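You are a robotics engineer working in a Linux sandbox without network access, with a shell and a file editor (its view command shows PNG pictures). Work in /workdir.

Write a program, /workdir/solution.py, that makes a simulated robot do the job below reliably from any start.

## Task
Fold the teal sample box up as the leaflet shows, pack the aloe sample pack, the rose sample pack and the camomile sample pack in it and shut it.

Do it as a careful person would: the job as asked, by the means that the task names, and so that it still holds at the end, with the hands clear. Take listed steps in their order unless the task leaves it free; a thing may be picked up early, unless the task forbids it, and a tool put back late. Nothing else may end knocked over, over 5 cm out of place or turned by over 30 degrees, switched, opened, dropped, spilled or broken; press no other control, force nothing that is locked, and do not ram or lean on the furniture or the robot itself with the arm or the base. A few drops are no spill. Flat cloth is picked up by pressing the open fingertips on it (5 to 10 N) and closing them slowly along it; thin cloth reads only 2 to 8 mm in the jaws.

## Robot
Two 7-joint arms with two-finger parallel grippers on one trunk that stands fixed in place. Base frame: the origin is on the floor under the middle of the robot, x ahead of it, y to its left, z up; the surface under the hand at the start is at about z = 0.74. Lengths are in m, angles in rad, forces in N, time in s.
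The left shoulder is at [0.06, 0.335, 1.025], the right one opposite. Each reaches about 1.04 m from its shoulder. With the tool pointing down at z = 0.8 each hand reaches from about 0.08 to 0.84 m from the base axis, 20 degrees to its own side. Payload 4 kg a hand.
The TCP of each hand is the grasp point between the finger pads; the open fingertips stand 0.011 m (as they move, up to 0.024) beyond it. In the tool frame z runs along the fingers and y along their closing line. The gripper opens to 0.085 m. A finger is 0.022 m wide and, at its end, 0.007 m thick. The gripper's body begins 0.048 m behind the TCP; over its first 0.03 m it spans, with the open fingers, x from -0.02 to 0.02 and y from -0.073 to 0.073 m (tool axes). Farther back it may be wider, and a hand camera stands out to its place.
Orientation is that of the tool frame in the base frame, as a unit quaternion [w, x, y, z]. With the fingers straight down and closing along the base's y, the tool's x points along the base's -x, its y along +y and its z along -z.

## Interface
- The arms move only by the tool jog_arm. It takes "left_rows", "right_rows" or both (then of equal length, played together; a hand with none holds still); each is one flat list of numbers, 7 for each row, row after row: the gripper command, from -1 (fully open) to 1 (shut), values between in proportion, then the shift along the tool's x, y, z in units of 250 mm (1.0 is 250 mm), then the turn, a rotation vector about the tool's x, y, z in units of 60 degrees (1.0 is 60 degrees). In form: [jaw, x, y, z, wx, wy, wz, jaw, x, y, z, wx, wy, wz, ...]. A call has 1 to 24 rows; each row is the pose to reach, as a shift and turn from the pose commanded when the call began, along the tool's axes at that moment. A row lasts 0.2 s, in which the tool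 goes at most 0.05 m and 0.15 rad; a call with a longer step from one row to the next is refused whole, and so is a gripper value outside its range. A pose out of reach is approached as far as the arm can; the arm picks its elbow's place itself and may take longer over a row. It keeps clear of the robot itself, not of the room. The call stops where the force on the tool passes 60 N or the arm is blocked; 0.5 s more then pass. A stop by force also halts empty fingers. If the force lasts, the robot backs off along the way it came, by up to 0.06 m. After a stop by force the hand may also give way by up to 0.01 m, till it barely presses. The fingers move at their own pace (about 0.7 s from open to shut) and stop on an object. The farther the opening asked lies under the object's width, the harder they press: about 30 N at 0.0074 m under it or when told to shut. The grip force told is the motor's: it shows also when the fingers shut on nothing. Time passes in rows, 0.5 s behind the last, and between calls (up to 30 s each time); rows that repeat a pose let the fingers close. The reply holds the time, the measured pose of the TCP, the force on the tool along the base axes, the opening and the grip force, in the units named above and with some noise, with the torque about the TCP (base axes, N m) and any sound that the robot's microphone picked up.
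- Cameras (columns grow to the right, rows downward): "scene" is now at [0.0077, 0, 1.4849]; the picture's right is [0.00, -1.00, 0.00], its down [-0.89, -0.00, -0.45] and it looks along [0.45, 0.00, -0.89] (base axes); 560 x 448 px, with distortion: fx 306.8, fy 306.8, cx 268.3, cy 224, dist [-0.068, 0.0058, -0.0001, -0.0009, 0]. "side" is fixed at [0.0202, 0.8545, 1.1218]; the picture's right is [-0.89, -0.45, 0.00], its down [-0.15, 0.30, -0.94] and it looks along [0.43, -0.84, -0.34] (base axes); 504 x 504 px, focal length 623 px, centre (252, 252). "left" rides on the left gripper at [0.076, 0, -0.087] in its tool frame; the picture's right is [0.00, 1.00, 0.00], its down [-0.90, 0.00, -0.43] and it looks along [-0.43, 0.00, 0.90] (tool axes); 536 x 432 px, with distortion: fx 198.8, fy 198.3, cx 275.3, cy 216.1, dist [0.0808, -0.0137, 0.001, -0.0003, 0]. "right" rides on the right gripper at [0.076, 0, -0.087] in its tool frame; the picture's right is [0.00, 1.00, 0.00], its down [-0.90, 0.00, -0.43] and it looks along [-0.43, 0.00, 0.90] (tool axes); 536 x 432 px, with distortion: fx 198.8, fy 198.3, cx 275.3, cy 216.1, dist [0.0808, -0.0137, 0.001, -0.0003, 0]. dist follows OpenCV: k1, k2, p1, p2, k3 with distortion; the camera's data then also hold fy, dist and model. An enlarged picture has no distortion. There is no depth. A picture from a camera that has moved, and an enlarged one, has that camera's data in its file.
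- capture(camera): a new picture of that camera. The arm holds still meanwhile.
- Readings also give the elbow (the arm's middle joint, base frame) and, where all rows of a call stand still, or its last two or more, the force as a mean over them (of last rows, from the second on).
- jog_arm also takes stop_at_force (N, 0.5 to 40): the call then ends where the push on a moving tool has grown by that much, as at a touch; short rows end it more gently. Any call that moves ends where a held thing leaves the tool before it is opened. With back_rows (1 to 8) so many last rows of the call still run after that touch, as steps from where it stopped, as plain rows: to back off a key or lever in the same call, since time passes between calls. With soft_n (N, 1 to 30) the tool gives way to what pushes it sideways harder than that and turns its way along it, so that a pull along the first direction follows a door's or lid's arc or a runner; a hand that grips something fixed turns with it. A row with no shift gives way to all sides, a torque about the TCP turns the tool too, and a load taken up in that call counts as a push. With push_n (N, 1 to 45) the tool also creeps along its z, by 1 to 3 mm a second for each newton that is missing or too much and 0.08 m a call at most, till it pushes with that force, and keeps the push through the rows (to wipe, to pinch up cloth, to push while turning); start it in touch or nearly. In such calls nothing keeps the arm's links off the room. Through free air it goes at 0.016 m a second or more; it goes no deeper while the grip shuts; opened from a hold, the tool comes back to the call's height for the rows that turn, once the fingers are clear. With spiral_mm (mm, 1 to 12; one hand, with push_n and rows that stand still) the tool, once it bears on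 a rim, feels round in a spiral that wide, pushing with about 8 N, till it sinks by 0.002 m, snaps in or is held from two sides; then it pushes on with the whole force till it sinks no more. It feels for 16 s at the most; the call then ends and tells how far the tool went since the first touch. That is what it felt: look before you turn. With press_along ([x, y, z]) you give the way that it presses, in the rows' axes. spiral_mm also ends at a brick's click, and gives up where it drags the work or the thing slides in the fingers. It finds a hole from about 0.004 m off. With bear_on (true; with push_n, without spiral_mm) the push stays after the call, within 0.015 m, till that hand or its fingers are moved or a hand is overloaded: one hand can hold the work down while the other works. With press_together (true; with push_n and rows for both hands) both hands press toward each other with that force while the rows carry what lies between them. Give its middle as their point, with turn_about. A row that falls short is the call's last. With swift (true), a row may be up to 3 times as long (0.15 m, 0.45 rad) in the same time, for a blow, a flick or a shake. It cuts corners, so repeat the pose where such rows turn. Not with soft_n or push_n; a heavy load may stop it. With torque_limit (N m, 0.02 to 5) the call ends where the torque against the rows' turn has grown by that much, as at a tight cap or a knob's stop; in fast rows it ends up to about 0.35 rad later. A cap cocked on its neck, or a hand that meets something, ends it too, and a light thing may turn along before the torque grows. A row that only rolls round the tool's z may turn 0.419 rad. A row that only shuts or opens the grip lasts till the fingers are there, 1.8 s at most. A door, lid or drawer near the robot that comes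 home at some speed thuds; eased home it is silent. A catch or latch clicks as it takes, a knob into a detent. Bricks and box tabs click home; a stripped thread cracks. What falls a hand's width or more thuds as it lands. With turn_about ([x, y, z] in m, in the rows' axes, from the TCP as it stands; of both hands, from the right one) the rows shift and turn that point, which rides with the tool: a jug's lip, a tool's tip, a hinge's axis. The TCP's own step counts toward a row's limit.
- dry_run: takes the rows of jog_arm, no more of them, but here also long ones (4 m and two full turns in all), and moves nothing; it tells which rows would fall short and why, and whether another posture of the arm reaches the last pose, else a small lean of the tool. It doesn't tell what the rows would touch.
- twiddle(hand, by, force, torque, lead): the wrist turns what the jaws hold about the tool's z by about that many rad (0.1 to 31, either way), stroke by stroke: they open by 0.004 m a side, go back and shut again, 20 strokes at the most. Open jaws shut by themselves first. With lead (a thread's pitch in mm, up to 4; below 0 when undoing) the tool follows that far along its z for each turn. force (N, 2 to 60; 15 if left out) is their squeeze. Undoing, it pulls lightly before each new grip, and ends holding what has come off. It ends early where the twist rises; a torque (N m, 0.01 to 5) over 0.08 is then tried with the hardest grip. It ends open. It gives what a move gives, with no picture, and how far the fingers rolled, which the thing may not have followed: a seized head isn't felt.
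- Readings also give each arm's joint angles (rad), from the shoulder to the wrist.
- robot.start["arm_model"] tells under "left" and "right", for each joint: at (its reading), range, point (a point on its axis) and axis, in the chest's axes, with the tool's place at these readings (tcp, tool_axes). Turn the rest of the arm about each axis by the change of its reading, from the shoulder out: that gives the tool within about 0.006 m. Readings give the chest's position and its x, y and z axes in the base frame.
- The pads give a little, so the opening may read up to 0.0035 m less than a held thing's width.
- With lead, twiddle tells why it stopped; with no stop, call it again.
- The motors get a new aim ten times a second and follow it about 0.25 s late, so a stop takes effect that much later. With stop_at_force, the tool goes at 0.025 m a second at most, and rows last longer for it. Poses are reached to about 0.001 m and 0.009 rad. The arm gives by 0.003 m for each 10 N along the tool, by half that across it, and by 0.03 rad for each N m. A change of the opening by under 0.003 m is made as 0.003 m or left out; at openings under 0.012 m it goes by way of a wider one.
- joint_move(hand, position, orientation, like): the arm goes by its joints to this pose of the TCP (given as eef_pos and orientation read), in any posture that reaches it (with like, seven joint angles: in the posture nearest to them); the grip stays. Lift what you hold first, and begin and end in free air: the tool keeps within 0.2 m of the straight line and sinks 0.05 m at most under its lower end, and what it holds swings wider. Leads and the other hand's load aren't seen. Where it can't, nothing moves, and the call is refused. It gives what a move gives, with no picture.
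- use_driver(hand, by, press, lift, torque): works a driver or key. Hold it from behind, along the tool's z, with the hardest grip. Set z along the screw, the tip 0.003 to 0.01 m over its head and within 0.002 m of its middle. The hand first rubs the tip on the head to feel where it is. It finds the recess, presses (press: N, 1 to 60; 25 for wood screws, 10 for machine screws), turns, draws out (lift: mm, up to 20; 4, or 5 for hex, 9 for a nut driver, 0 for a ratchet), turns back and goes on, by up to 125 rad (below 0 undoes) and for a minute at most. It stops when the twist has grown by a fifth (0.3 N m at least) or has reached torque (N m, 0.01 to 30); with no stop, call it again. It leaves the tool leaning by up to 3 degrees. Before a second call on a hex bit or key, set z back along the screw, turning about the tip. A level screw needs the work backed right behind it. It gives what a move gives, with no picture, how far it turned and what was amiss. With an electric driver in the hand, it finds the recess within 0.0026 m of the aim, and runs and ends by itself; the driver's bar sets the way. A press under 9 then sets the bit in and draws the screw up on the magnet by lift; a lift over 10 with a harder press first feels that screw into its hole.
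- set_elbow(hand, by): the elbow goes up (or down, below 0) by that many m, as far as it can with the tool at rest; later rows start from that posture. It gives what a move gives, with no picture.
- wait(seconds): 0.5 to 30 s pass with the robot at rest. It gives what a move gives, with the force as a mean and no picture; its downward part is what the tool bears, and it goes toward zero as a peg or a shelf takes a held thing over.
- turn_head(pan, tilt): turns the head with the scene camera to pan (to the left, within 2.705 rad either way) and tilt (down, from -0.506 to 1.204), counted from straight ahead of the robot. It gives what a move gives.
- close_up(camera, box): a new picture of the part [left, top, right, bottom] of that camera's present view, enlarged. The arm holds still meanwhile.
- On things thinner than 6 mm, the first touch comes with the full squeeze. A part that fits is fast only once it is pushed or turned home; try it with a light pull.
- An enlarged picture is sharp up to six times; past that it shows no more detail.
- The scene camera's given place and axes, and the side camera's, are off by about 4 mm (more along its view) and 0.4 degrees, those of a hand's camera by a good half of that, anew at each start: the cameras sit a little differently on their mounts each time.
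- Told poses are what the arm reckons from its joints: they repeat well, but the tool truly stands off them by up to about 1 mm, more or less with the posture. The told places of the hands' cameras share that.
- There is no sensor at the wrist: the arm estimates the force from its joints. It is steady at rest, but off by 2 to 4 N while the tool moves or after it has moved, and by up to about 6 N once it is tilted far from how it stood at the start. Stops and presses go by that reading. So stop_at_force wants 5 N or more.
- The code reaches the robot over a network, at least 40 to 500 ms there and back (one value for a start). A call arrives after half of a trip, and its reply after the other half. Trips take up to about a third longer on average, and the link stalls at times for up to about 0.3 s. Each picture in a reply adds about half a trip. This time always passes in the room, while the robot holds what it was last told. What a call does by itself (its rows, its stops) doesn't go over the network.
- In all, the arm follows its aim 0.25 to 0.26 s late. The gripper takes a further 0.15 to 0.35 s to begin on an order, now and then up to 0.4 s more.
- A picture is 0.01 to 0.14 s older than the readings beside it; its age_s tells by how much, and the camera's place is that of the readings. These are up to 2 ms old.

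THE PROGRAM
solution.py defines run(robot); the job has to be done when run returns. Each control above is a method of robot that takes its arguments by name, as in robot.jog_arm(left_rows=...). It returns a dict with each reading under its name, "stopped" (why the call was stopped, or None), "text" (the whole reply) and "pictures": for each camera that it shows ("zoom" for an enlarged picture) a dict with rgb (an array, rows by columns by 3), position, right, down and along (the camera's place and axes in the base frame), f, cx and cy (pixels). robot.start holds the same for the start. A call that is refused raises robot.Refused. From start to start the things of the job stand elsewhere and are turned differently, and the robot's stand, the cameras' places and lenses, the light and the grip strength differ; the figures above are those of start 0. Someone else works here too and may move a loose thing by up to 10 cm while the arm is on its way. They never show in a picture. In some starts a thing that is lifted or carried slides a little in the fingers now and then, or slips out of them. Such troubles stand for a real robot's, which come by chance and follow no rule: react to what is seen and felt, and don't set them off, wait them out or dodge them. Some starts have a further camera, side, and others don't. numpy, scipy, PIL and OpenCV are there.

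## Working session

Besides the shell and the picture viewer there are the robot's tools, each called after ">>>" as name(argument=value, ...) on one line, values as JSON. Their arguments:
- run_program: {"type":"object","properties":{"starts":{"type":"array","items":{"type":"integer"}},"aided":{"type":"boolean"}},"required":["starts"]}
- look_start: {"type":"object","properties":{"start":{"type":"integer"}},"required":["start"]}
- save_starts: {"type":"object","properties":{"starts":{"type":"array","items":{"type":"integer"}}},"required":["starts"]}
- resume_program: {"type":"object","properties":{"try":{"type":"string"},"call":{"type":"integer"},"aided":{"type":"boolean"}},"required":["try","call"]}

Start 0 reads:
clock: 0.0
left_eef_pos: [0.4365, 0.1448, 1.0743]
left_orientation: [0.0, 0.0, 1.0, 0.0]
left_ft_force: [0.0, 0.0, 0.0]
left_wrist_torque: [0.0, 0.0, 0.0]
left_finger_gap: 0.0851
left_grip_force: 0.0
left_joint angles: [0.065, 0.309, -0.543, 1.447, 0.159, 1.431, 2.532]
left_elbow: [0.1849, 0.3279, 1.4271]
right_eef_pos: [0.4905, -0.3552, 1.0476]
right_orientation: [0.001, -0.002, 1.0, 0.0]
right_ft_force: [0.0, 0.0, 0.0]
right_wrist_torque: [0.0, 0.0, 0.0]
right_finger_gap: 0.0851
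right_grip_force: 0.1
right_joint angles: [0.73, 0.49, 1.25, 1.524, -0.466, 1.463, -2.604]
right_elbow: [0.218, -0.202, 1.3931]
chest position: [-0.0001, 0.0001, 1.0248]
chest axes: [[1.0, 0.0004, 0.0], [-0.0004, 1.0, 0.0], [0.0, 0.0, 1.0]]
head pan, tilt: [0.0, 1.1]
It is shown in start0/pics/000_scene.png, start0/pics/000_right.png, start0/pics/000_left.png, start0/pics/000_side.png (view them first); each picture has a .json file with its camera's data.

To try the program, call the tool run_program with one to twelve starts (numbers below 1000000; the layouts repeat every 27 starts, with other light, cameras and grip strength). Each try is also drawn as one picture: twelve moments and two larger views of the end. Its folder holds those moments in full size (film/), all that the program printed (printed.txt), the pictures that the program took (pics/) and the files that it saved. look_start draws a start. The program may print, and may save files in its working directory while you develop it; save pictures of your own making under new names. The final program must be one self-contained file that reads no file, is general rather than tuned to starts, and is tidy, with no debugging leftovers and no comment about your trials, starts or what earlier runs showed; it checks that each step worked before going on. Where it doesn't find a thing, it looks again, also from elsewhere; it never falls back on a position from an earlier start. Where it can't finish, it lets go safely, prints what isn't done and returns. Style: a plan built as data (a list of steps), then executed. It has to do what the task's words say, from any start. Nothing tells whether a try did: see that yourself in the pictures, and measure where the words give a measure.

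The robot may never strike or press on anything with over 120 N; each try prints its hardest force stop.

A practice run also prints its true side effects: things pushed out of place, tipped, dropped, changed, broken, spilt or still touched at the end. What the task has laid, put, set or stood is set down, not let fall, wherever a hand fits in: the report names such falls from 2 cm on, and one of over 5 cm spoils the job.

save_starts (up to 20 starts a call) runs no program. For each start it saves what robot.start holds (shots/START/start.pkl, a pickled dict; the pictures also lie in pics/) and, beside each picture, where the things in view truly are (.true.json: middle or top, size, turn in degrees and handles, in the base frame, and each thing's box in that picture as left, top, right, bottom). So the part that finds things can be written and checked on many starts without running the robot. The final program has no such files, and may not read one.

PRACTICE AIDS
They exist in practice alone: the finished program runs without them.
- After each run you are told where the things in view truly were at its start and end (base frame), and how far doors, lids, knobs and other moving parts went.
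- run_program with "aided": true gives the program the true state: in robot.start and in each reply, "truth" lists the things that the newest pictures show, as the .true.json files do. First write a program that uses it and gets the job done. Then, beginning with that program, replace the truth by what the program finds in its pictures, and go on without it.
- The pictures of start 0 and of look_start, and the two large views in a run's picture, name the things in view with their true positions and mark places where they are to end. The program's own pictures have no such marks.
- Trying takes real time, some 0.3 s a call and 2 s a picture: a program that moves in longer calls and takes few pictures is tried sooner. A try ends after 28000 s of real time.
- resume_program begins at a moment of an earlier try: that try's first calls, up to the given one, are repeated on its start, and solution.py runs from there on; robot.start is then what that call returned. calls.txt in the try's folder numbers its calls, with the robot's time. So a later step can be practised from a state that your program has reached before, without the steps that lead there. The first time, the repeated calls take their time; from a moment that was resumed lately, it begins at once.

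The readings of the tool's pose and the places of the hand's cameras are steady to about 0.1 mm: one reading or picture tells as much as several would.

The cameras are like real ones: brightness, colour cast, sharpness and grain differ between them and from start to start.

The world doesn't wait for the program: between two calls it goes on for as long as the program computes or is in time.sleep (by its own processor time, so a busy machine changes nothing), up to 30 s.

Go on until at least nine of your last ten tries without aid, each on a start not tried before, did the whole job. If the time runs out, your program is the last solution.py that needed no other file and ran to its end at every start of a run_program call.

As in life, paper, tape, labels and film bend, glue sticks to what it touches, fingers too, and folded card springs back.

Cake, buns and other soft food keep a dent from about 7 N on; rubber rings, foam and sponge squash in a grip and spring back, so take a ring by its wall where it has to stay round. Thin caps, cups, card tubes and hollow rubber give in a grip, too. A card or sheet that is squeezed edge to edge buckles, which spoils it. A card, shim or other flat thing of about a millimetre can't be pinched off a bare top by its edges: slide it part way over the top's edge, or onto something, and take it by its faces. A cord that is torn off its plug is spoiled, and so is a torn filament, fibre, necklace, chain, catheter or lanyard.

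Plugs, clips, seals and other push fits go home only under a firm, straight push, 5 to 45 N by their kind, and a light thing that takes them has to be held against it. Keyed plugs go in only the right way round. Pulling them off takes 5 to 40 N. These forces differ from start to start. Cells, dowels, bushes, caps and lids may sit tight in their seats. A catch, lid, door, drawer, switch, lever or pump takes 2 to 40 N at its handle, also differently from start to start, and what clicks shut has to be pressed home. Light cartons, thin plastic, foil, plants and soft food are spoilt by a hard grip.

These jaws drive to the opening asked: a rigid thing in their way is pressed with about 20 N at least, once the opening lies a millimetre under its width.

```bash
cd /workdir; ls -laR . | head -50; for f in start0/pics/*.json; do echo $f; cat $f; echo; done; nproc; free -g; python3 -V; pip list 2>/dev/null
```

```text
.:
total 16
drwxr-xr-x  4 agent agent 4096 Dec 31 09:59 .
drwxr-xr-x 22 root  root  4096 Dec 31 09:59 ..
drwxr-xr-x  2 agent agent 4096 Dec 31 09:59 pics
drwxr-xr-x  3 agent agent 4096 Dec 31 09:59 start0

./pics:
total 8
drwxr-xr-x 2 agent agent 4096 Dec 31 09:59 .
drwxr-xr-x 4 agent agent 4096 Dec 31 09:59 ..

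./start0:
total 12
drwxr-xr-x 3 agent agent 4096 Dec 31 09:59 .
drwxr-xr-x 4 agent agent 4096 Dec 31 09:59 ..
drwxr-xr-x 2 agent agent 4096 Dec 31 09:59 pics

./start0/pics:
total 1396
drwxr-xr-x 2 agent agent   4096 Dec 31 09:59 .
drwxr-xr-x 3 agent agent   4096 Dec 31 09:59 ..
-rw-r--r-- 1 agent agent    274 Jan  1  1970 000_left.json
-rw-r--r-- 1 agent agent 315599 Jan  1  1970 000_left.png
-rw-r--r-- 1 agent agent    272 Jan  1  1970 000_right.json
-rw-r--r-- 1 agent agent 306993 Jan  1  1970 000_right.png
-rw-r--r-- 1 agent agent    270 Jan  1  1970 000_scene.json
-rw-r--r-- 1 agent agent 404273 Jan  1  1970 000_scene.png
-rw-r--r-- 1 agent agent    199 Jan  1  1970 000_side.json
-rw-r--r-- 1 agent agent 370287 Jan  1  1970 000_side.png
start0/pics/000_left.json
{"position": [0.3608, 0.1447, 1.1619], "right": [-0.0002, 1.0, 0.0011], "down": [0.9023, -0.0003, 0.4311], "along": [0.4311, 0.0011, -0.9023], "f": 198.8, "cx": 275.3, "cy": 216.1, "fy": 198.3, "dist": [0.0808, -0.0137, 0.001, -0.0003, 0], "model": "radial", "age_s": 0.039}
start0/pics/000_right.json
{"position": [0.4145, -0.3559, 1.1345], "right": [-0.002, 1.0, 0.0014], "down": [0.9017, 0.0012, 0.4323], "along": [0.4323, 0.0021, -0.9017], "f": 198.8, "cx": 275.3, "cy": 216.1, "fy": 198.3, "dist": [0.0808, -0.0137, 0.001, -0.0003, 0], "model": "radial", "age_s": 0.02}
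start0/pics/000_scene.json
{"position": [0.0077, 0.0, 1.4849], "right": [0.0012, -1.0, 0.0], "down": [-0.8908, -0.001, -0.4544], "along": [0.4544, 0.0005, -0.8908], "f": 306.8, "cx": 268.3, "cy": 224.0, "fy": 306.8, "dist": [-0.068, 0.0058, -0.0001, -0.0009, 0], "model": "radial", "age_s": 0.019}
start0/pics/000_side.json
{"position": [0.0202, 0.8545, 1.1218], "right": [-0.8905, -0.4549, 0.0], "down": [-0.1549, 0.3032, -0.9403], "along": [0.4278, -0.8373, -0.3404], "f": 623.1, "cx": 252.0, "cy": 252.0, "age_s": 0.049}
2
               total        used        free      shared  buff/cache   available
Mem:               3           0           3           0           0           3
Swap:              0           0           0
Python 3.13.15
```

View /workdir/start0/pics/000_scene.png

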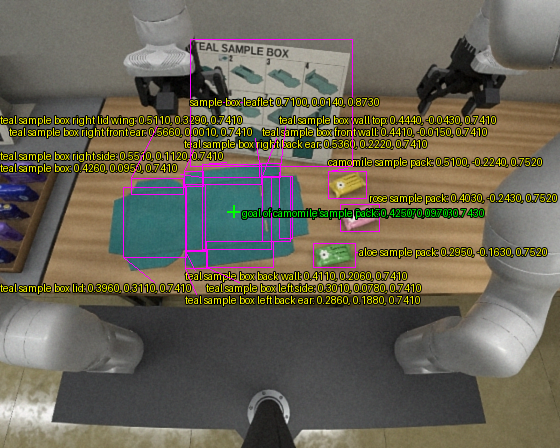

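View /workdir/start0/pics/000_right.png

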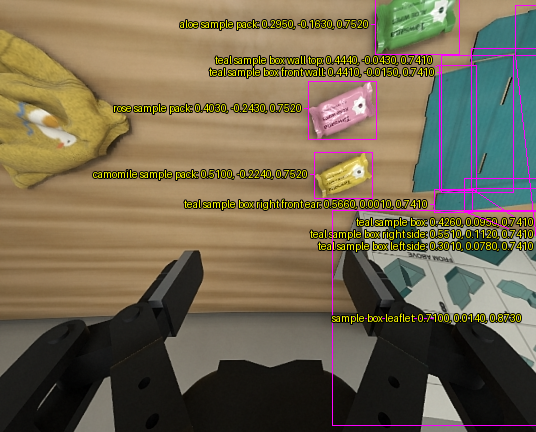

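View /workdir/start0/pics/000_left.png

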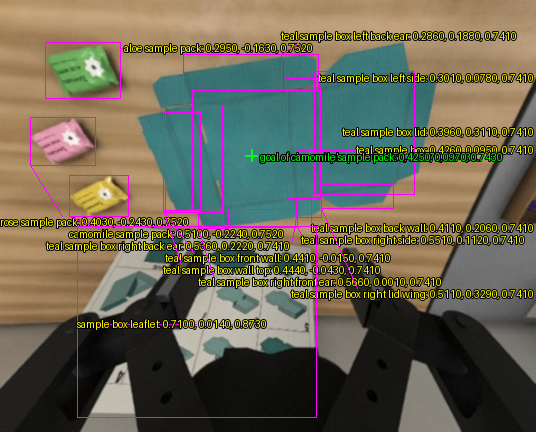

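View /workdir/start0/pics/000_side.png

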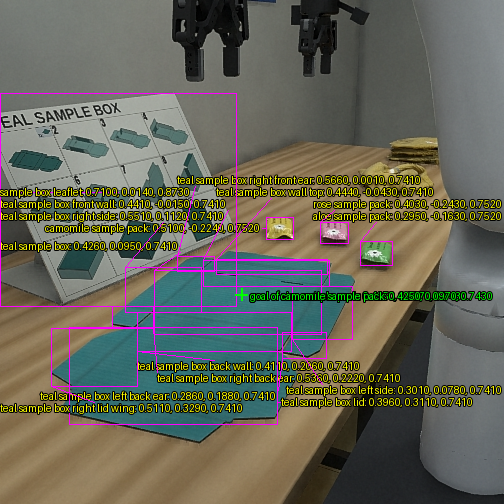

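>>> save_starts(starts=[0,1,2,3,4,5,6,7,8,9,10,11,12,13])

```text
shots/0: start.pkl, pics/000_scene.true.json, pics/000_right.true.json, pics/000_left.true.json, pics/000_side.true.json
shots/1: start.pkl, pics/000_scene.true.json, pics/000_right.true.json, pics/000_left.true.json, pics/000_side.true.json
shots/2: start.pkl, pics/000_scene.true.json, pics/000_right.true.json, pics/000_left.true.json, pics/000_side.true.json
shots/3: start.pkl, pics/000_scene.true.json, pics/000_right.true.json, pics/000_left.true.json, pics/000_side.true.json
shots/4: start.pkl, pics/000_scene.true.json, pics/000_right.true.json, pics/000_left.true.json, pics/000_side.true.json
shots/5: start.pkl, pics/000_scene.true.json, pics/000_right.true.json, pics/000_left.true.json, pics/000_side.true.json
shots/6: start.pkl, pics/000_scene.true.json, pics/000_right.true.json, pics/000_left.true.json, pics/000_side.true.json
shots/7: start.pkl, pics/000_scene.true.json, pics/000_right.true.json, pics/000_left.true.json, pics/000_side.true.json
shots/8: start.pkl, pics/000_scene.true.json, pics/000_right.true.json, pics/000_left.true.json, pics/000_side.true.json
shots/9: start.pkl, pics/000_scene.true.json, pics/000_right.true.json, pics/000_left.true.json, pics/000_side.true.json
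shots/10: start.pkl, pics/000_scene.true.json, pics/000_right.true.json, pics/000_left.true.json, pics/000_side.true.json
shots/11: start.pkl, pics/000_scene.true.json, pics/000_right.true.json, pics/000_left.true.json, pics/000_side.true.json
shots/12: start.pkl, pics/000_scene.true.json, pics/000_right.true.json, pics/000_left.true.json, pics/000_side.true.json
shots/13: start.pkl, pics/000_scene.true.json, pics/000_right.true.json, pics/000_left.true.json, pics/000_side.true.json
```

>>> save_starts(starts=[14,15,16,17,18,19,20,21,22,23,24,25,26])

```text
shots/14: start.pkl, pics/000_scene.true.json, pics/000_right.true.json, pics/000_left.true.json, pics/000_side.true.json
shots/15: start.pkl, pics/000_scene.true.json, pics/000_right.true.json, pics/000_left.true.json, pics/000_side.true.json
shots/16: start.pkl, pics/000_scene.true.json, pics/000_right.true.json, pics/000_left.true.json, pics/000_side.true.json
shots/17: start.pkl, pics/000_scene.true.json, pics/000_right.true.json, pics/000_left.true.json, pics/000_side.true.json
shots/18: start.pkl, pics/000_scene.true.json, pics/000_right.true.json, pics/000_left.true.json, pics/000_side.true.json
shots/19: start.pkl, pics/000_scene.true.json, pics/000_right.true.json, pics/000_left.true.json, pics/000_side.true.json
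shots/20: start.pkl, pics/000_scene.true.json, pics/000_right.true.json, pics/000_left.true.json, pics/000_side.true.json
shots/21: start.pkl, pics/000_scene.true.json, pics/000_right.true.json, pics/000_left.true.json, pics/000_side.true.json
shots/22: start.pkl, pics/000_scene.true.json, pics/000_right.true.json, pics/000_left.true.json, pics/000_side.true.json
shots/23: start.pkl, pics/000_scene.true.json, pics/000_right.true.json, pics/000_left.true.json, pics/000_side.true.json
shots/24: start.pkl, pics/000_scene.true.json, pics/000_right.true.json, pics/000_left.true.json, pics/000_side.true.json
shots/25: start.pkl, pics/000_scene.true.json, pics/000_right.true.json, pics/000_left.true.json, pics/000_side.true.json
shots/26: start.pkl, pics/000_scene.true.json, pics/000_right.true.json, pics/000_left.true.json, pics/000_side.true.json
```

```bash
cd /workdir; ls shots/0 shots/0/pics; cat shots/0/pics/000_scene.true.json; python3 -c "
import pickle
d=pickle.load(open('shots/0/start.pkl','rb'))
for k,v in d.items():
    if k=='pictures':
        for c,p in v.items(): print(c,{a:(b if a!='rgb' else b.shape) for a,b in p.items()})
    else: print(k,repr(v))
"; python3 -c "import cv2,scipy,numpy;print(cv2.__version__,scipy.__version__,numpy.__version__)"; python3 -c "import matplotlib"; python3 -c "import mujoco"
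```

```text
shots/0:
pics
start.pkl

shots/0/pics:
000_left.json
000_left.png
000_left.true.json
000_right.json
000_right.png
000_right.true.json
000_scene.json
000_scene.png
000_scene.true.json
000_side.json
000_side.png
000_side.true.json
{"time_s": 0.0, "things": [{"name": "teal sample box", "centre": [0.426, 0.095, 0.741], "size": [0.203, 0.173, 0.003], "yaw": 8.0, "tilt": 0, "foot_top_z": [0.74, 0.743], "box": [202, 177, 271, 249]}, {"name": "aloe sample pack", "centre": [0.295, -0.163, 0.752], "size": [0.1, 0.024, 0.052], "yaw": -79.0, "tilt": 90, "foot_top_z": [0.74, 0.764], "box": [313, 243, 355, 267]}, {"name": "teal sample box inside", "top": [0.425, 0.097, 0.743], "size": [0.176, 0.136], "yaw": 8.0}, {"name": "rose sample pack", "centre": [0.403, -0.243, 0.752], "size": [0.1, 0.024, 0.052], "yaw": -70.0, "tilt": 90, "foot_top_z": [0.74, 0.764], "box": [340, 204, 379, 231]}, {"name": "camomile sample pack", "centre": [0.51, -0.224, 0.752], "size": [0.1, 0.024, 0.052], "yaw": -65.0, "tilt": 90, "foot_top_z": [0.74, 0.764], "box": [328, 171, 366, 198]}, {"name": "teal sample box back wall", "centre": [0.411, 0.206, 0.741], "moves": "turns", "axis": [0.99, 0.13, 0.0], "pivot": [0.414, 0.181, 0.741], "now": -0.0, "shut_open": [90.0, 0.0], "box": [185, 184, 205, 251]}, {"name": "teal sample box right side", "centre": [0.551, 0.112, 0.741], "moves": "turns", "axis": [0.13, -0.99, 0.0], "pivot": [0.526, 0.109, 0.741], "now": 0.0, "shut_open": [90.0, 0.0], "box": [202, 164, 261, 184]}, {"name": "teal sample box right back ear", "centre": [0.536, 0.222, 0.741], "handles": [[0.529, 0.242, 0.741]], "moves": "turns", "axis": [0.99, 0.13, 0.0], "pivot": [0.54, 0.195, 0.741], "now": 0.0, "shut_open": [90.0, 0.0], "box": [184, 171, 203, 186]}, {"name": "teal sample box left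 side", "centre": [0.301, 0.078, 0.741], "moves": "turns", "axis": [-0.13, 0.99, 0.0], "pivot": [0.325, 0.082, 0.741], "now": 0.0, "shut_open": [90.0, 0.0], "box": [206, 241, 273, 267]}, {"name": "teal sample box left back ear", "centre": [0.286, 0.188, 0.741], "handles": [[0.293, 0.21, 0.741]], "moves": "turns", "axis": [0.99, 0.13, 0.0], "pivot": [0.289, 0.161, 0.741], "now": 0.0, "shut_open": [90.0, 0.0], "box": [185, 250, 207, 268]}, {"name": "teal sample box front wall", "centre": [0.441, -0.015, 0.741], "moves": "turns", "axis": [-0.99, -0.13, 0.0], "pivot": [0.437, 0.009, 0.741], "now": -0.0, "shut_open": [90.0, 0.0], "box": [262, 176, 290, 241]}, {"name": "teal sample box lid", "centre": [0.396, 0.311, 0.741], "moves": "turns", "axis": [0.99, 0.13, 0.0], "pivot": [0.407, 0.23, 0.741], "now": 0.0, "shut_open": [90.0, 0.0], "box": [123, 187, 186, 257]}, {"name": "teal sample box wall top", "centre": [0.444, -0.043, 0.741], "moves": "turns", "axis": [-0.99, -0.13, 0.0], "pivot": [0.444, -0.039, 0.741], "now": -0.0, "shut_open": [90.0, 0.0], "box": [279, 176, 292, 238]}, {"name": "teal sample box right front ear", "centre": [0.566, 0.001, 0.741], "handles": [[0.565, -0.022, 0.741]], "moves": "turns", "axis": [-0.99, -0.13, 0.0], "pivot": [0.563, 0.03, 0.741], "now": -0.0, "shut_open": [90.0, 0.0], "box": [259, 163, 280, 177]}, {"name": "teal sample box right lid wing", "centre": [0.511, 0.329, 0.741], "handles": [[0.523, 0.342, 0.741]], "moves": "turns", "axis": [0.13, -0.99, 0.0], "pivot": [0.493, 0.324, 0.741], "now": 0.0, "shut_open": [90.0, 0.0], "box": [131, 178, 183, 194]}, {"name": "sample box leaflet", "centre": [0.71, 0.014, 0.873], "size": [0.42, 0.193, 0.265], "yaw": -99.0, "tilt": 0, "foot_top_z": [0.74, 1.005], "box": [190, 39, 352, 166]}]}stopped None
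text 'clock: 0.0\nleft_eef_pos: [0.4365, 0.1448, 1.0743]\nleft_orientation: [0.0, 0.0, 1.0, 0.0]\nleft_ft_force: [0.0, 0.0, 0.0]\nleft_wrist_torque: [0.0, 0.0, 0.0]\nleft_finger_gap: 0.0851\nleft_grip_force: 0.0\nleft_joint angles: [0.065, 0.309, -0.543, 1.447, 0.159, 1.431, 2.532]\nleft_elbow: [0.1849, 0.3279, 1.4271]\nright_eef_pos: [0.4905, -0.3552, 1.0476]\nright_orientation: [0.001, -0.002, 1.0, 0.0]\nright_ft_force: [0.0, 0.0, 0.0]\nright_wrist_torque: [0.0, 0.0, 0.0]\nright_finger_gap: 0.0851\nright_grip_force: 0.1\nright_joint angles: [0.73, 0.49, 1.25, 1.524, -0.466, 1.463, -2.604]\nright_elbow: [0.218, -0.202, 1.3931]\nchest position: [-0.0001, 0.0001, 1.0248]\nchest axes: [[1.0, 0.0004, 0.0], [-0.0004, 1.0, 0.0], [0.0, 0.0, 1.0]]\nhead pan, tilt: [0.0, 1.1]'
clock 0.0
left_eef_pos [0.4365, 0.1448, 1.0743]
left_orientation [0.0, 0.0, 1.0, 0.0]
left_ft_force [0.0, 0.0, 0.0]
left_wrist_torque [0.0, 0.0, 0.0]
left_finger_gap 0.0851
left_grip_force 0.0
left_joint angles [0.065, 0.309, -0.543, 1.447, 0.159, 1.431, 2.532]
left_elbow [0.1849, 0.3279, 1.4271]
right_eef_pos [0.4905, -0.3552, 1.0476]
right_orientation [0.001, -0.002, 1.0, 0.0]
right_ft_force [0.0, 0.0, 0.0]
right_wrist_torque [0.0, 0.0, 0.0]
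right_finger_gap 0.0851
right_grip_force 0.1
right_joint angles [0.73, 0.49, 1.25, 1.524, -0.466, 1.463, -2.604]
right_elbow [0.218, -0.202, 1.3931]
chest position [-0.0001, 0.0001, 1.0248]
chest axes [[1.0, 0.0004, 0.0], [-0.0004, 1.0, 0.0], [0.0, 0.0, 1.0]]
head pan, tilt [0.0, 1.1]
scene {'position': array([0.0077, 0.    , 1.4849]), 'right': array([ 0.0012, -1.    ,  0.    ]), 'down': array([-0.8908, -0.001 , -0.4544]), 'along': array([ 4.544e-01,  5.000e-04, -8.908e-01]), 'f': 306.8, 'cx': 268.3, 'cy': 224.0, 'fy': 306.8, 'dist': array([-0.068 ,  0.0058, -0.0001, -0.0009,  0.    ]), 'model': 'radial', 'age_s': 0.019, 'rgb': (448, 560, 3)}
right {'position': array([ 0.4145, -0.3559,  1.1345]), 'right': array([-0.002 ,  1.    ,  0.0014]), 'down': array([0.9017, 0.0012, 0.4323]), 'along': array([ 0.4323,  0.0021, -0.9017]), 'f': 198.8, 'cx': 275.3, 'cy': 216.1, 'fy': 198.3, 'dist': array([ 0.0808, -0.0137,  0.001 , -0.0003,  0.    ]), 'model': 'radial', 'age_s': 0.02, 'rgb': (432, 536, 3)}
left {'position': array([0.3608, 0.1447, 1.1619]), 'right': array([-2.0e-04,  1.0e+00,  1.1e-03]), 'down': array([ 9.023e-01, -3.000e-04,  4.311e-01]), 'along': array([ 0.4311,  0.0011, -0.9023]), 'f': 198.8, 'cx': 275.3, 'cy': 216.1, 'fy': 198.3, 'dist': array([ 0.0808, -0.0137,  0.001 , -0.0003,  0.    ]), 'model': 'radial', 'age_s': 0.039, 'rgb': (432, 536, 3)}
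side {'position': array([0.0202, 0.8545, 1.1218]), 'right': array([-0.8905, -0.4549,  0.    ]), 'down': array([-0.1549,  0.3032, -0.9403]), 'along': array([ 0.4278, -0.8373, -0.3404]), 'f': 623.1, 'cx': 252.0, 'cy': 252.0, 'age_s': 0.049, 'rgb': (504, 504, 3)}
arm_model {'left': {'at': [0.06475, 0.3084, -0.54297, 1.44618, 0.15917, 1.43047, 2.5323], 'range': [[-3.05433, 3.05433], [-2.19911, 2.19911], [-3.05433, 3.05433], [0.03491, 2.53073], [-3.05433, 3.05433], [-2.04204, 2.04204], [-3.05433, 3.05433]], 'point': [[0.06, 0.33, -0.1284], [0.0603, 0.3354, 0.0], [0.1245, 0.3376, 0.2005], [0.1847, 0.3282, 0.4019], [0.3505, 0.2049, 0.3739], [0.4365, 0.1447, 0.3591], [0.4364, 0.1446, 0.1916]], 'axis': [[0.0, 0.0, -1.0], [0.0648, 0.9979, 0.0], [0.3029, -0.0197, 0.9528], [0.5468, 0.8225, -0.1569], [0.8122, -0.5665, -0.1394], [0.5721, 0.8202, 0.0001], [0.0004, -0.0002, -1.0]], 'slides': [False, False, False, False, False, False, False], 'tcp': [0.4365, 0.1445, 0.0496], 'tool_axes': [[-1.0, -0.0003, -0.0004], [-0.0003, 1.0, -0.0002], [0.0004, -0.0002, -1.0]]}, 'right': {'at': [0.73007, 0.48974, 1.25035, 1.5235, -0.46688, 1.46259, -2.6049], 'range': [[-3.05433, 3.05433], [-2.19911, 2.19911], [-3.05433, 3.05433], [0.03491, 2.53073], [-3.05433, 3.05433], [-2.04204, 2.04204], [-3.05433, 3.05433]], 'point': [[0.06, -0.33, -0.1284], [0.0636, -0.334, 0.0], [0.1416, -0.2728, 0.1857], [0.2179, -0.2017, 0.3685], [0.3989, -0.3022, 0.3435], [0.4897, -0.3557, 0.3322], [0.4901, -0.3555, 0.1648]], 'axis': [[0.0, 0.0, 1.0], [-0.667, 0.7451, 0.0], [-0.3504, -0.3137, -0.8825], [0.4139, 0.7934, -0.4464], [-0.8558, 0.5063, 0.1063], [0.5093, 0.8606, 0.0012], [-0.002, -0.0002, 1.0]], 'slides': [False, False, False, False, False, False, False], 'tcp': [0.4904, -0.3554, 0.0227], 'tool_axes': [[-1.0, -0.0024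, -0.002], [-0.0024, 1.0, 0.0002], [0.002, 0.0002, -1.0]]}}
4.12.0 1.16.1 2.3.5Traceback (most recent call last):
  File "<string>", line 1, in <module>
    import matplotlib
ModuleNotFoundError: No module named 'matplotlib'
```

```bash
cd /workdir; python3 -c "import mujoco; print(mujoco.__version__)"; python3 - <<'E'
import json,glob
from PIL import Image
for s in range(27):
    T={}
    for f in glob.glob(f'shots/{s}/pics/*.true.json'):
        for t in json.load(open(f))['things']: T[t['name']]=t
    print(s, len(glob.glob(f'shots/{s}/pics/*.true.json')), end=' ')
    for n,t in T.items():
        if 'size' in t and 'inside' not in n: print('|',n.replace(' sample',''),t.get('centre'),t['size'] if 'pack' not in n or 'aloe' in n else '',t['yaw'],end=' ')
    print()
for k in range(3):
    im=Image.new('RGB',(560*3,448*3))
    for i in range(9):
        im.paste(Image.open(f'shots/{k*9+i}/pics/000_scene.png'),(560*(i%3),448*(i//3)))
    im.save(f'pics/all{k}.png')
E
```

```text
3.10.0
0 4 | teal box [0.426, 0.095, 0.741] [0.203, 0.173, 0.003] 8.0 | aloe pack [0.295, -0.163, 0.752] [0.1, 0.024, 0.052] -79.0 | rose pack [0.403, -0.243, 0.752]  -70.0 | camomile pack [0.51, -0.224, 0.752]  -65.0 | sample box leaflet [0.71, 0.014, 0.873] [0.42, 0.193, 0.265] -99.0 
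1 4 | teal box [0.421, 0.144, 0.741] [0.203, 0.173, 0.003] -1.0 | aloe pack [0.405, -0.163, 0.752] [0.1, 0.024, 0.052] -99.0 | rose pack [0.508, -0.138, 0.752]  -96.0 | camomile pack [0.631, -0.003, 0.752]  -102.0 
2 4 | teal box [0.5, 0.101, 0.741] [0.203, 0.173, 0.003] 12.0 | aloe pack [0.41, -0.193, 0.752] [0.1, 0.024, 0.052] -70.0 | rose pack [0.515, -0.187, 0.752]  -98.0 | camomile pack [0.652, -0.139, 0.752]  -62.0 
3 4 | teal box [0.511, 0.306, 0.741] [0.203, 0.173, 0.003] 25.0 | aloe pack [0.348, -0.114, 0.752] [0.1, 0.024, 0.052] -91.0 | rose pack [0.433, -0.08, 0.752]  -70.0 | camomile pack [0.597, 0.004, 0.752]  -125.0 
4 4 | teal box [0.403, 0.235, 0.741] [0.203, 0.173, 0.003] -26.0 | aloe pack [0.342, -0.119, 0.752] [0.1, 0.024, 0.052] -98.0 | rose pack [0.46, -0.118, 0.752]  -102.0 | camomile pack [0.587, -0.096, 0.752]  -119.0 | sample box leaflet [0.793, 0.118, 0.873] [0.42, 0.193, 0.265] -93.0 
5 4 | teal box [0.346, 0.22, 0.741] [0.203, 0.173, 0.003] 3.0 | aloe pack [0.265, -0.077, 0.752] [0.1, 0.024, 0.052] -112.0 | rose pack [0.38, -0.058, 0.752]  -74.0 | camomile pack [0.51, -0.152, 0.752]  -67.0 | sample box leaflet [0.715, 0.168, 0.873] [0.42, 0.193, 0.265] -74.0 
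6 4 | teal box [0.59, 0.086, 0.741] [0.203, 0.173, 0.003] -5.0 | aloe pack [0.447, -0.202, 0.752] [0.1, 0.024, 0.052] -97.0 | rose pack [0.536, -0.171, 0.752]  -98.0 | camomile pack [0.659, -0.203, 0.752]  -113.0 
7 4 | teal box [0.548, 0.175, 0.741] [0.203, 0.173, 0.003] -19.0 | aloe pack [0.432, -0.12, 0.752] [0.1, 0.024, 0.052] -70.0 | rose pack [0.546, -0.116, 0.752]  -95.0 | camomile pack [0.65, -0.177, 0.752]  -107.0 
8 4 | teal box [0.421, 0.189, 0.741] [0.203, 0.173, 0.003] 23.0 | aloe pack [0.256, -0.181, 0.752] [0.1, 0.024, 0.052] -98.0 | rose pack [0.419, -0.098, 0.752]  -91.0 | camomile pack [0.517, -0.138, 0.752]  -127.0 | sample box leaflet [0.74, 0.158, 0.873] [0.42, 0.193, 0.265] -102.0 
9 4 | teal box [0.415, 0.18, 0.741] [0.203, 0.173, 0.003] -8.0 | aloe pack [0.271, -0.187, 0.752] [0.1, 0.024, 0.052] -78.0 | rose pack [0.388, -0.115, 0.752]  -112.0 | camomile pack [0.588, -0.055, 0.752]  -121.0 | sample box leaflet [0.754, 0.158, 0.873] [0.42, 0.193, 0.265] -89.0 
10 4 | teal box [0.459, 0.157, 0.741] [0.203, 0.173, 0.003] 8.0 | aloe pack [0.339, -0.076, 0.752] [0.1, 0.024, 0.052] -74.0 | rose pack [0.46, -0.123, 0.752]  -87.0 | camomile pack [0.55, -0.11, 0.752]  -88.0 | sample box leaflet [0.748, 0.133, 0.873] [0.42, 0.193, 0.265] -104.0 
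11 4 | teal box [0.485, 0.107, 0.741] [0.203, 0.173, 0.003] -5.0 | aloe pack [0.399, -0.236, 0.752] [0.1, 0.024, 0.052] -69.0 | rose pack [0.501, -0.182, 0.752]  -99.0 | camomile pack [0.585, -0.247, 0.752]  -84.0 | sample box leaflet [0.813, 0.164, 0.873] [0.42, 0.193, 0.265] -92.0 
12 4 | teal box [0.451, 0.033, 0.741] [0.203, 0.173, 0.003] -2.0 | aloe pack [0.368, -0.23, 0.752] [0.1, 0.024, 0.052] -96.0 | rose pack [0.45, -0.205, 0.752]  -95.0 | camomile pack [0.548, -0.259, 0.752]  -119.0 
13 4 | teal box [0.396, 0.202, 0.741] [0.203, 0.173, 0.003] -13.0 | aloe pack [0.349, -0.113, 0.752] [0.1, 0.024, 0.052] -123.0 | rose pack [0.454, -0.101, 0.752]  -98.0 | camomile pack [0.532, -0.161, 0.752]  -90.0 | sample box leaflet [0.766, 0.217, 0.873] [0.42, 0.193, 0.265] -90.0 
14 4 | teal box [0.54, 0.194, 0.741] [0.203, 0.173, 0.003] -27.0 | aloe pack [0.368, -0.053, 0.752] [0.1, 0.024, 0.052] -93.0 | rose pack [0.476, -0.107, 0.752]  -107.0 | camomile pack [0.593, -0.13, 0.752]  -102.0 
15 4 | teal box [0.495, 0.142, 0.741] [0.203, 0.173, 0.003] 18.0 | aloe pack [0.416, -0.169, 0.752] [0.1, 0.024, 0.052] -91.0 | rose pack [0.5, -0.105, 0.752]  -95.0 | camomile pack [0.592, -0.144, 0.752]  -103.0 
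16 4 | teal box [0.408, 0.081, 0.741] [0.203, 0.173, 0.003] 2.0 | aloe pack [0.333, -0.244, 0.752] [0.1, 0.024, 0.052] -91.0 | rose pack [0.438, -0.19, 0.752]  -68.0 | camomile pack [0.583, -0.16, 0.752]  -90.0 
17 4 | teal box [0.357, 0.067, 0.741] [0.203, 0.173, 0.003] -1.0 | aloe pack [0.272, -0.222, 0.752] [0.1, 0.024, 0.052] -78.0 | rose pack [0.383, -0.219, 0.752]  -62.0 | camomile pack [0.525, -0.226, 0.752]  -106.0 | sample box leaflet [0.723, 0.091, 0.873] [0.42, 0.193, 0.265] -91.0 
18 4 | teal box [0.467, 0.195, 0.741] [0.203, 0.173, 0.003] -10.0 | aloe pack [0.359, -0.168, 0.752] [0.1, 0.024, 0.052] -86.0 | rose pack [0.444, -0.119, 0.752]  -108.0 | camomile pack [0.561, -0.159, 0.752]  -81.0 
19 4 | teal box [0.468, 0.191, 0.741] [0.203, 0.173, 0.003] -15.0 | aloe pack [0.379, -0.073, 0.752] [0.1, 0.024, 0.052] -84.0 | rose pack [0.486, -0.153, 0.752]  -91.0 | camomile pack [0.64, -0.032, 0.752]  -78.0 | sample box leaflet [0.794, 0.334, 0.873] [0.42, 0.193, 0.265] -76.0 
20 4 | teal box [0.571, 0.116, 0.741] [0.203, 0.173, 0.003] -23.0 | aloe pack [0.476, -0.241, 0.752] [0.1, 0.024, 0.052] -92.0 | rose pack [0.561, -0.184, 0.752]  -96.0 | camomile pack [0.726, -0.132, 0.752]  -76.0 
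21 4 | teal box [0.565, 0.119, 0.741] [0.203, 0.173, 0.003] -8.0 | aloe pack [0.373, -0.203, 0.752] [0.1, 0.024, 0.052] -77.0 | rose pack [0.46, -0.176, 0.752]  -86.0 | camomile pack [0.63, -0.178, 0.752]  -81.0 
22 4 | teal box [0.45, 0.156, 0.741] [0.203, 0.173, 0.003] -21.0 | aloe pack [0.315, -0.078, 0.752] [0.1, 0.024, 0.052] -101.0 | rose pack [0.437, -0.164, 0.752]  -119.0 | camomile pack [0.626, -0.06, 0.752]  -82.0 
23 4 | teal box [0.462, 0.136, 0.741] [0.203, 0.173, 0.003] -26.0 | aloe pack [0.388, -0.213, 0.752] [0.1, 0.024, 0.052] -68.0 | rose pack [0.498, -0.17, 0.752]  -68.0 | camomile pack [0.677, -0.106, 0.752]  -74.0 
24 4 | teal box [0.353, 0.048, 0.741] [0.203, 0.173, 0.003] -26.0 | aloe pack [0.264, -0.233, 0.752] [0.1, 0.024, 0.052] -111.0 | rose pack [0.405, -0.225, 0.752]  -88.0 | camomile pack [0.534, -0.215, 0.752]  -108.0 | sample box leaflet [0.718, 0.127, 0.873] [0.42, 0.193, 0.265] -100.0 
25 4 | teal box [0.425, 0.104, 0.741] [0.203, 0.173, 0.003] 27.0 | aloe pack [0.274, -0.19, 0.752] [0.1, 0.024, 0.052] -69.0 | rose pack [0.404, -0.18, 0.752]  -105.0 | camomile pack [0.5, -0.196, 0.752]  -95.0 | sample box leaflet [0.734, 0.118, 0.873] [0.42, 0.193, 0.265] -93.0 
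26 4 | teal box [0.484, 0.105, 0.741] [0.203, 0.173, 0.003] 2.0 | aloe pack [0.409, -0.161, 0.752] [0.1, 0.024, 0.052] -88.0 | rose pack [0.492, -0.164, 0.752]  -82.0 | camomile pack [0.632, -0.136, 0.752]  -95.0 
```

View /workdir/pics/all0.png

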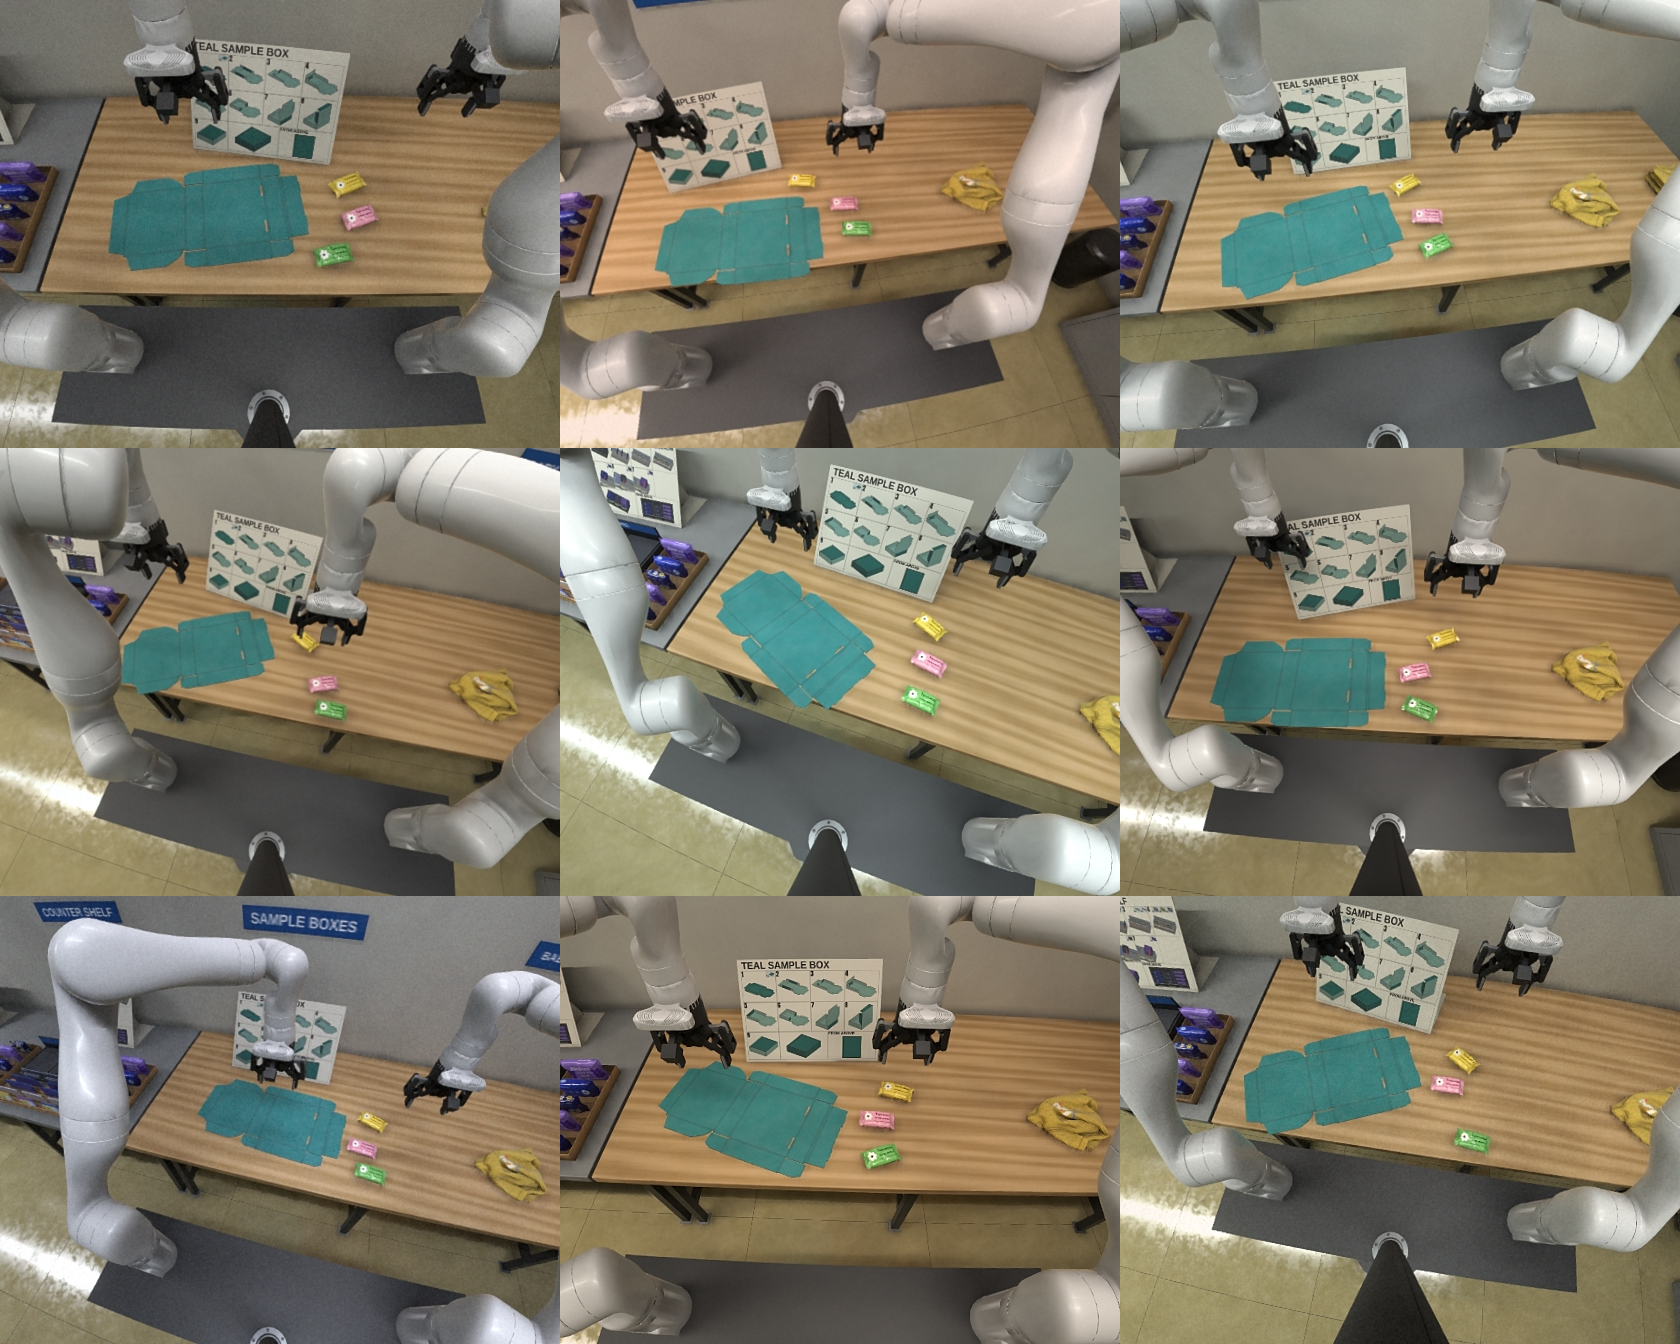

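View /workdir/pics/all1.png

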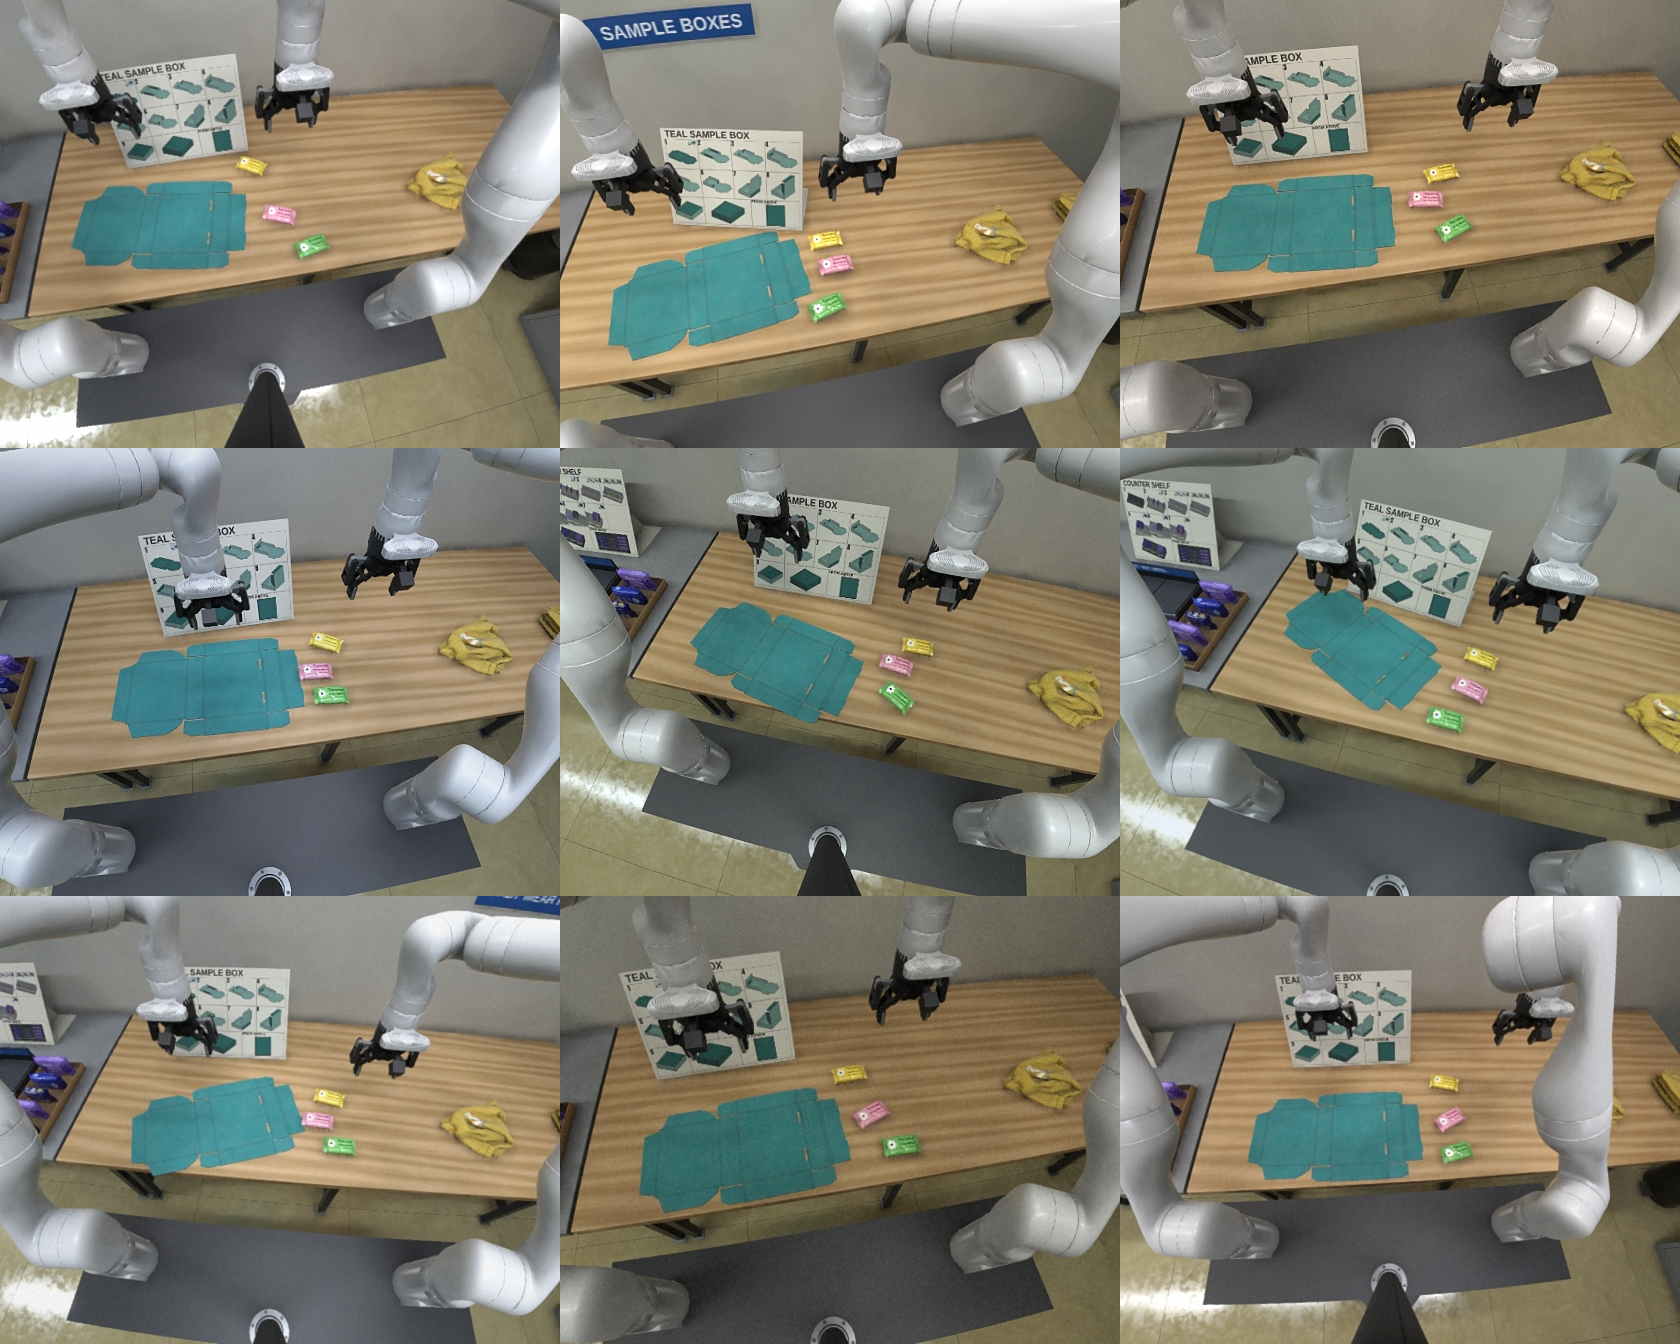

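```bash
cd /workdir; cat > solution.py <<'E'
def run(robot):
    print(robot.start.get("truth"))
    print([a for a in dir(robot) if not a.startswith('_')])
    r=robot.close_up(camera="scene", box=[170,55,330,175])
    print(r.keys(), r['text'])
    for box in ([175,65,255,125],[245,65,325,125],[175,100,255,170],[245,100,325,170],[95,160,205,260],[170,165,295,290]):
        r=robot.close_up(camera="scene", box=box)
        print(r['pictures']['zoom']['rgb'].shape, r.get('clock'), r.get('truth'))
E
```

```text
(no output)
```

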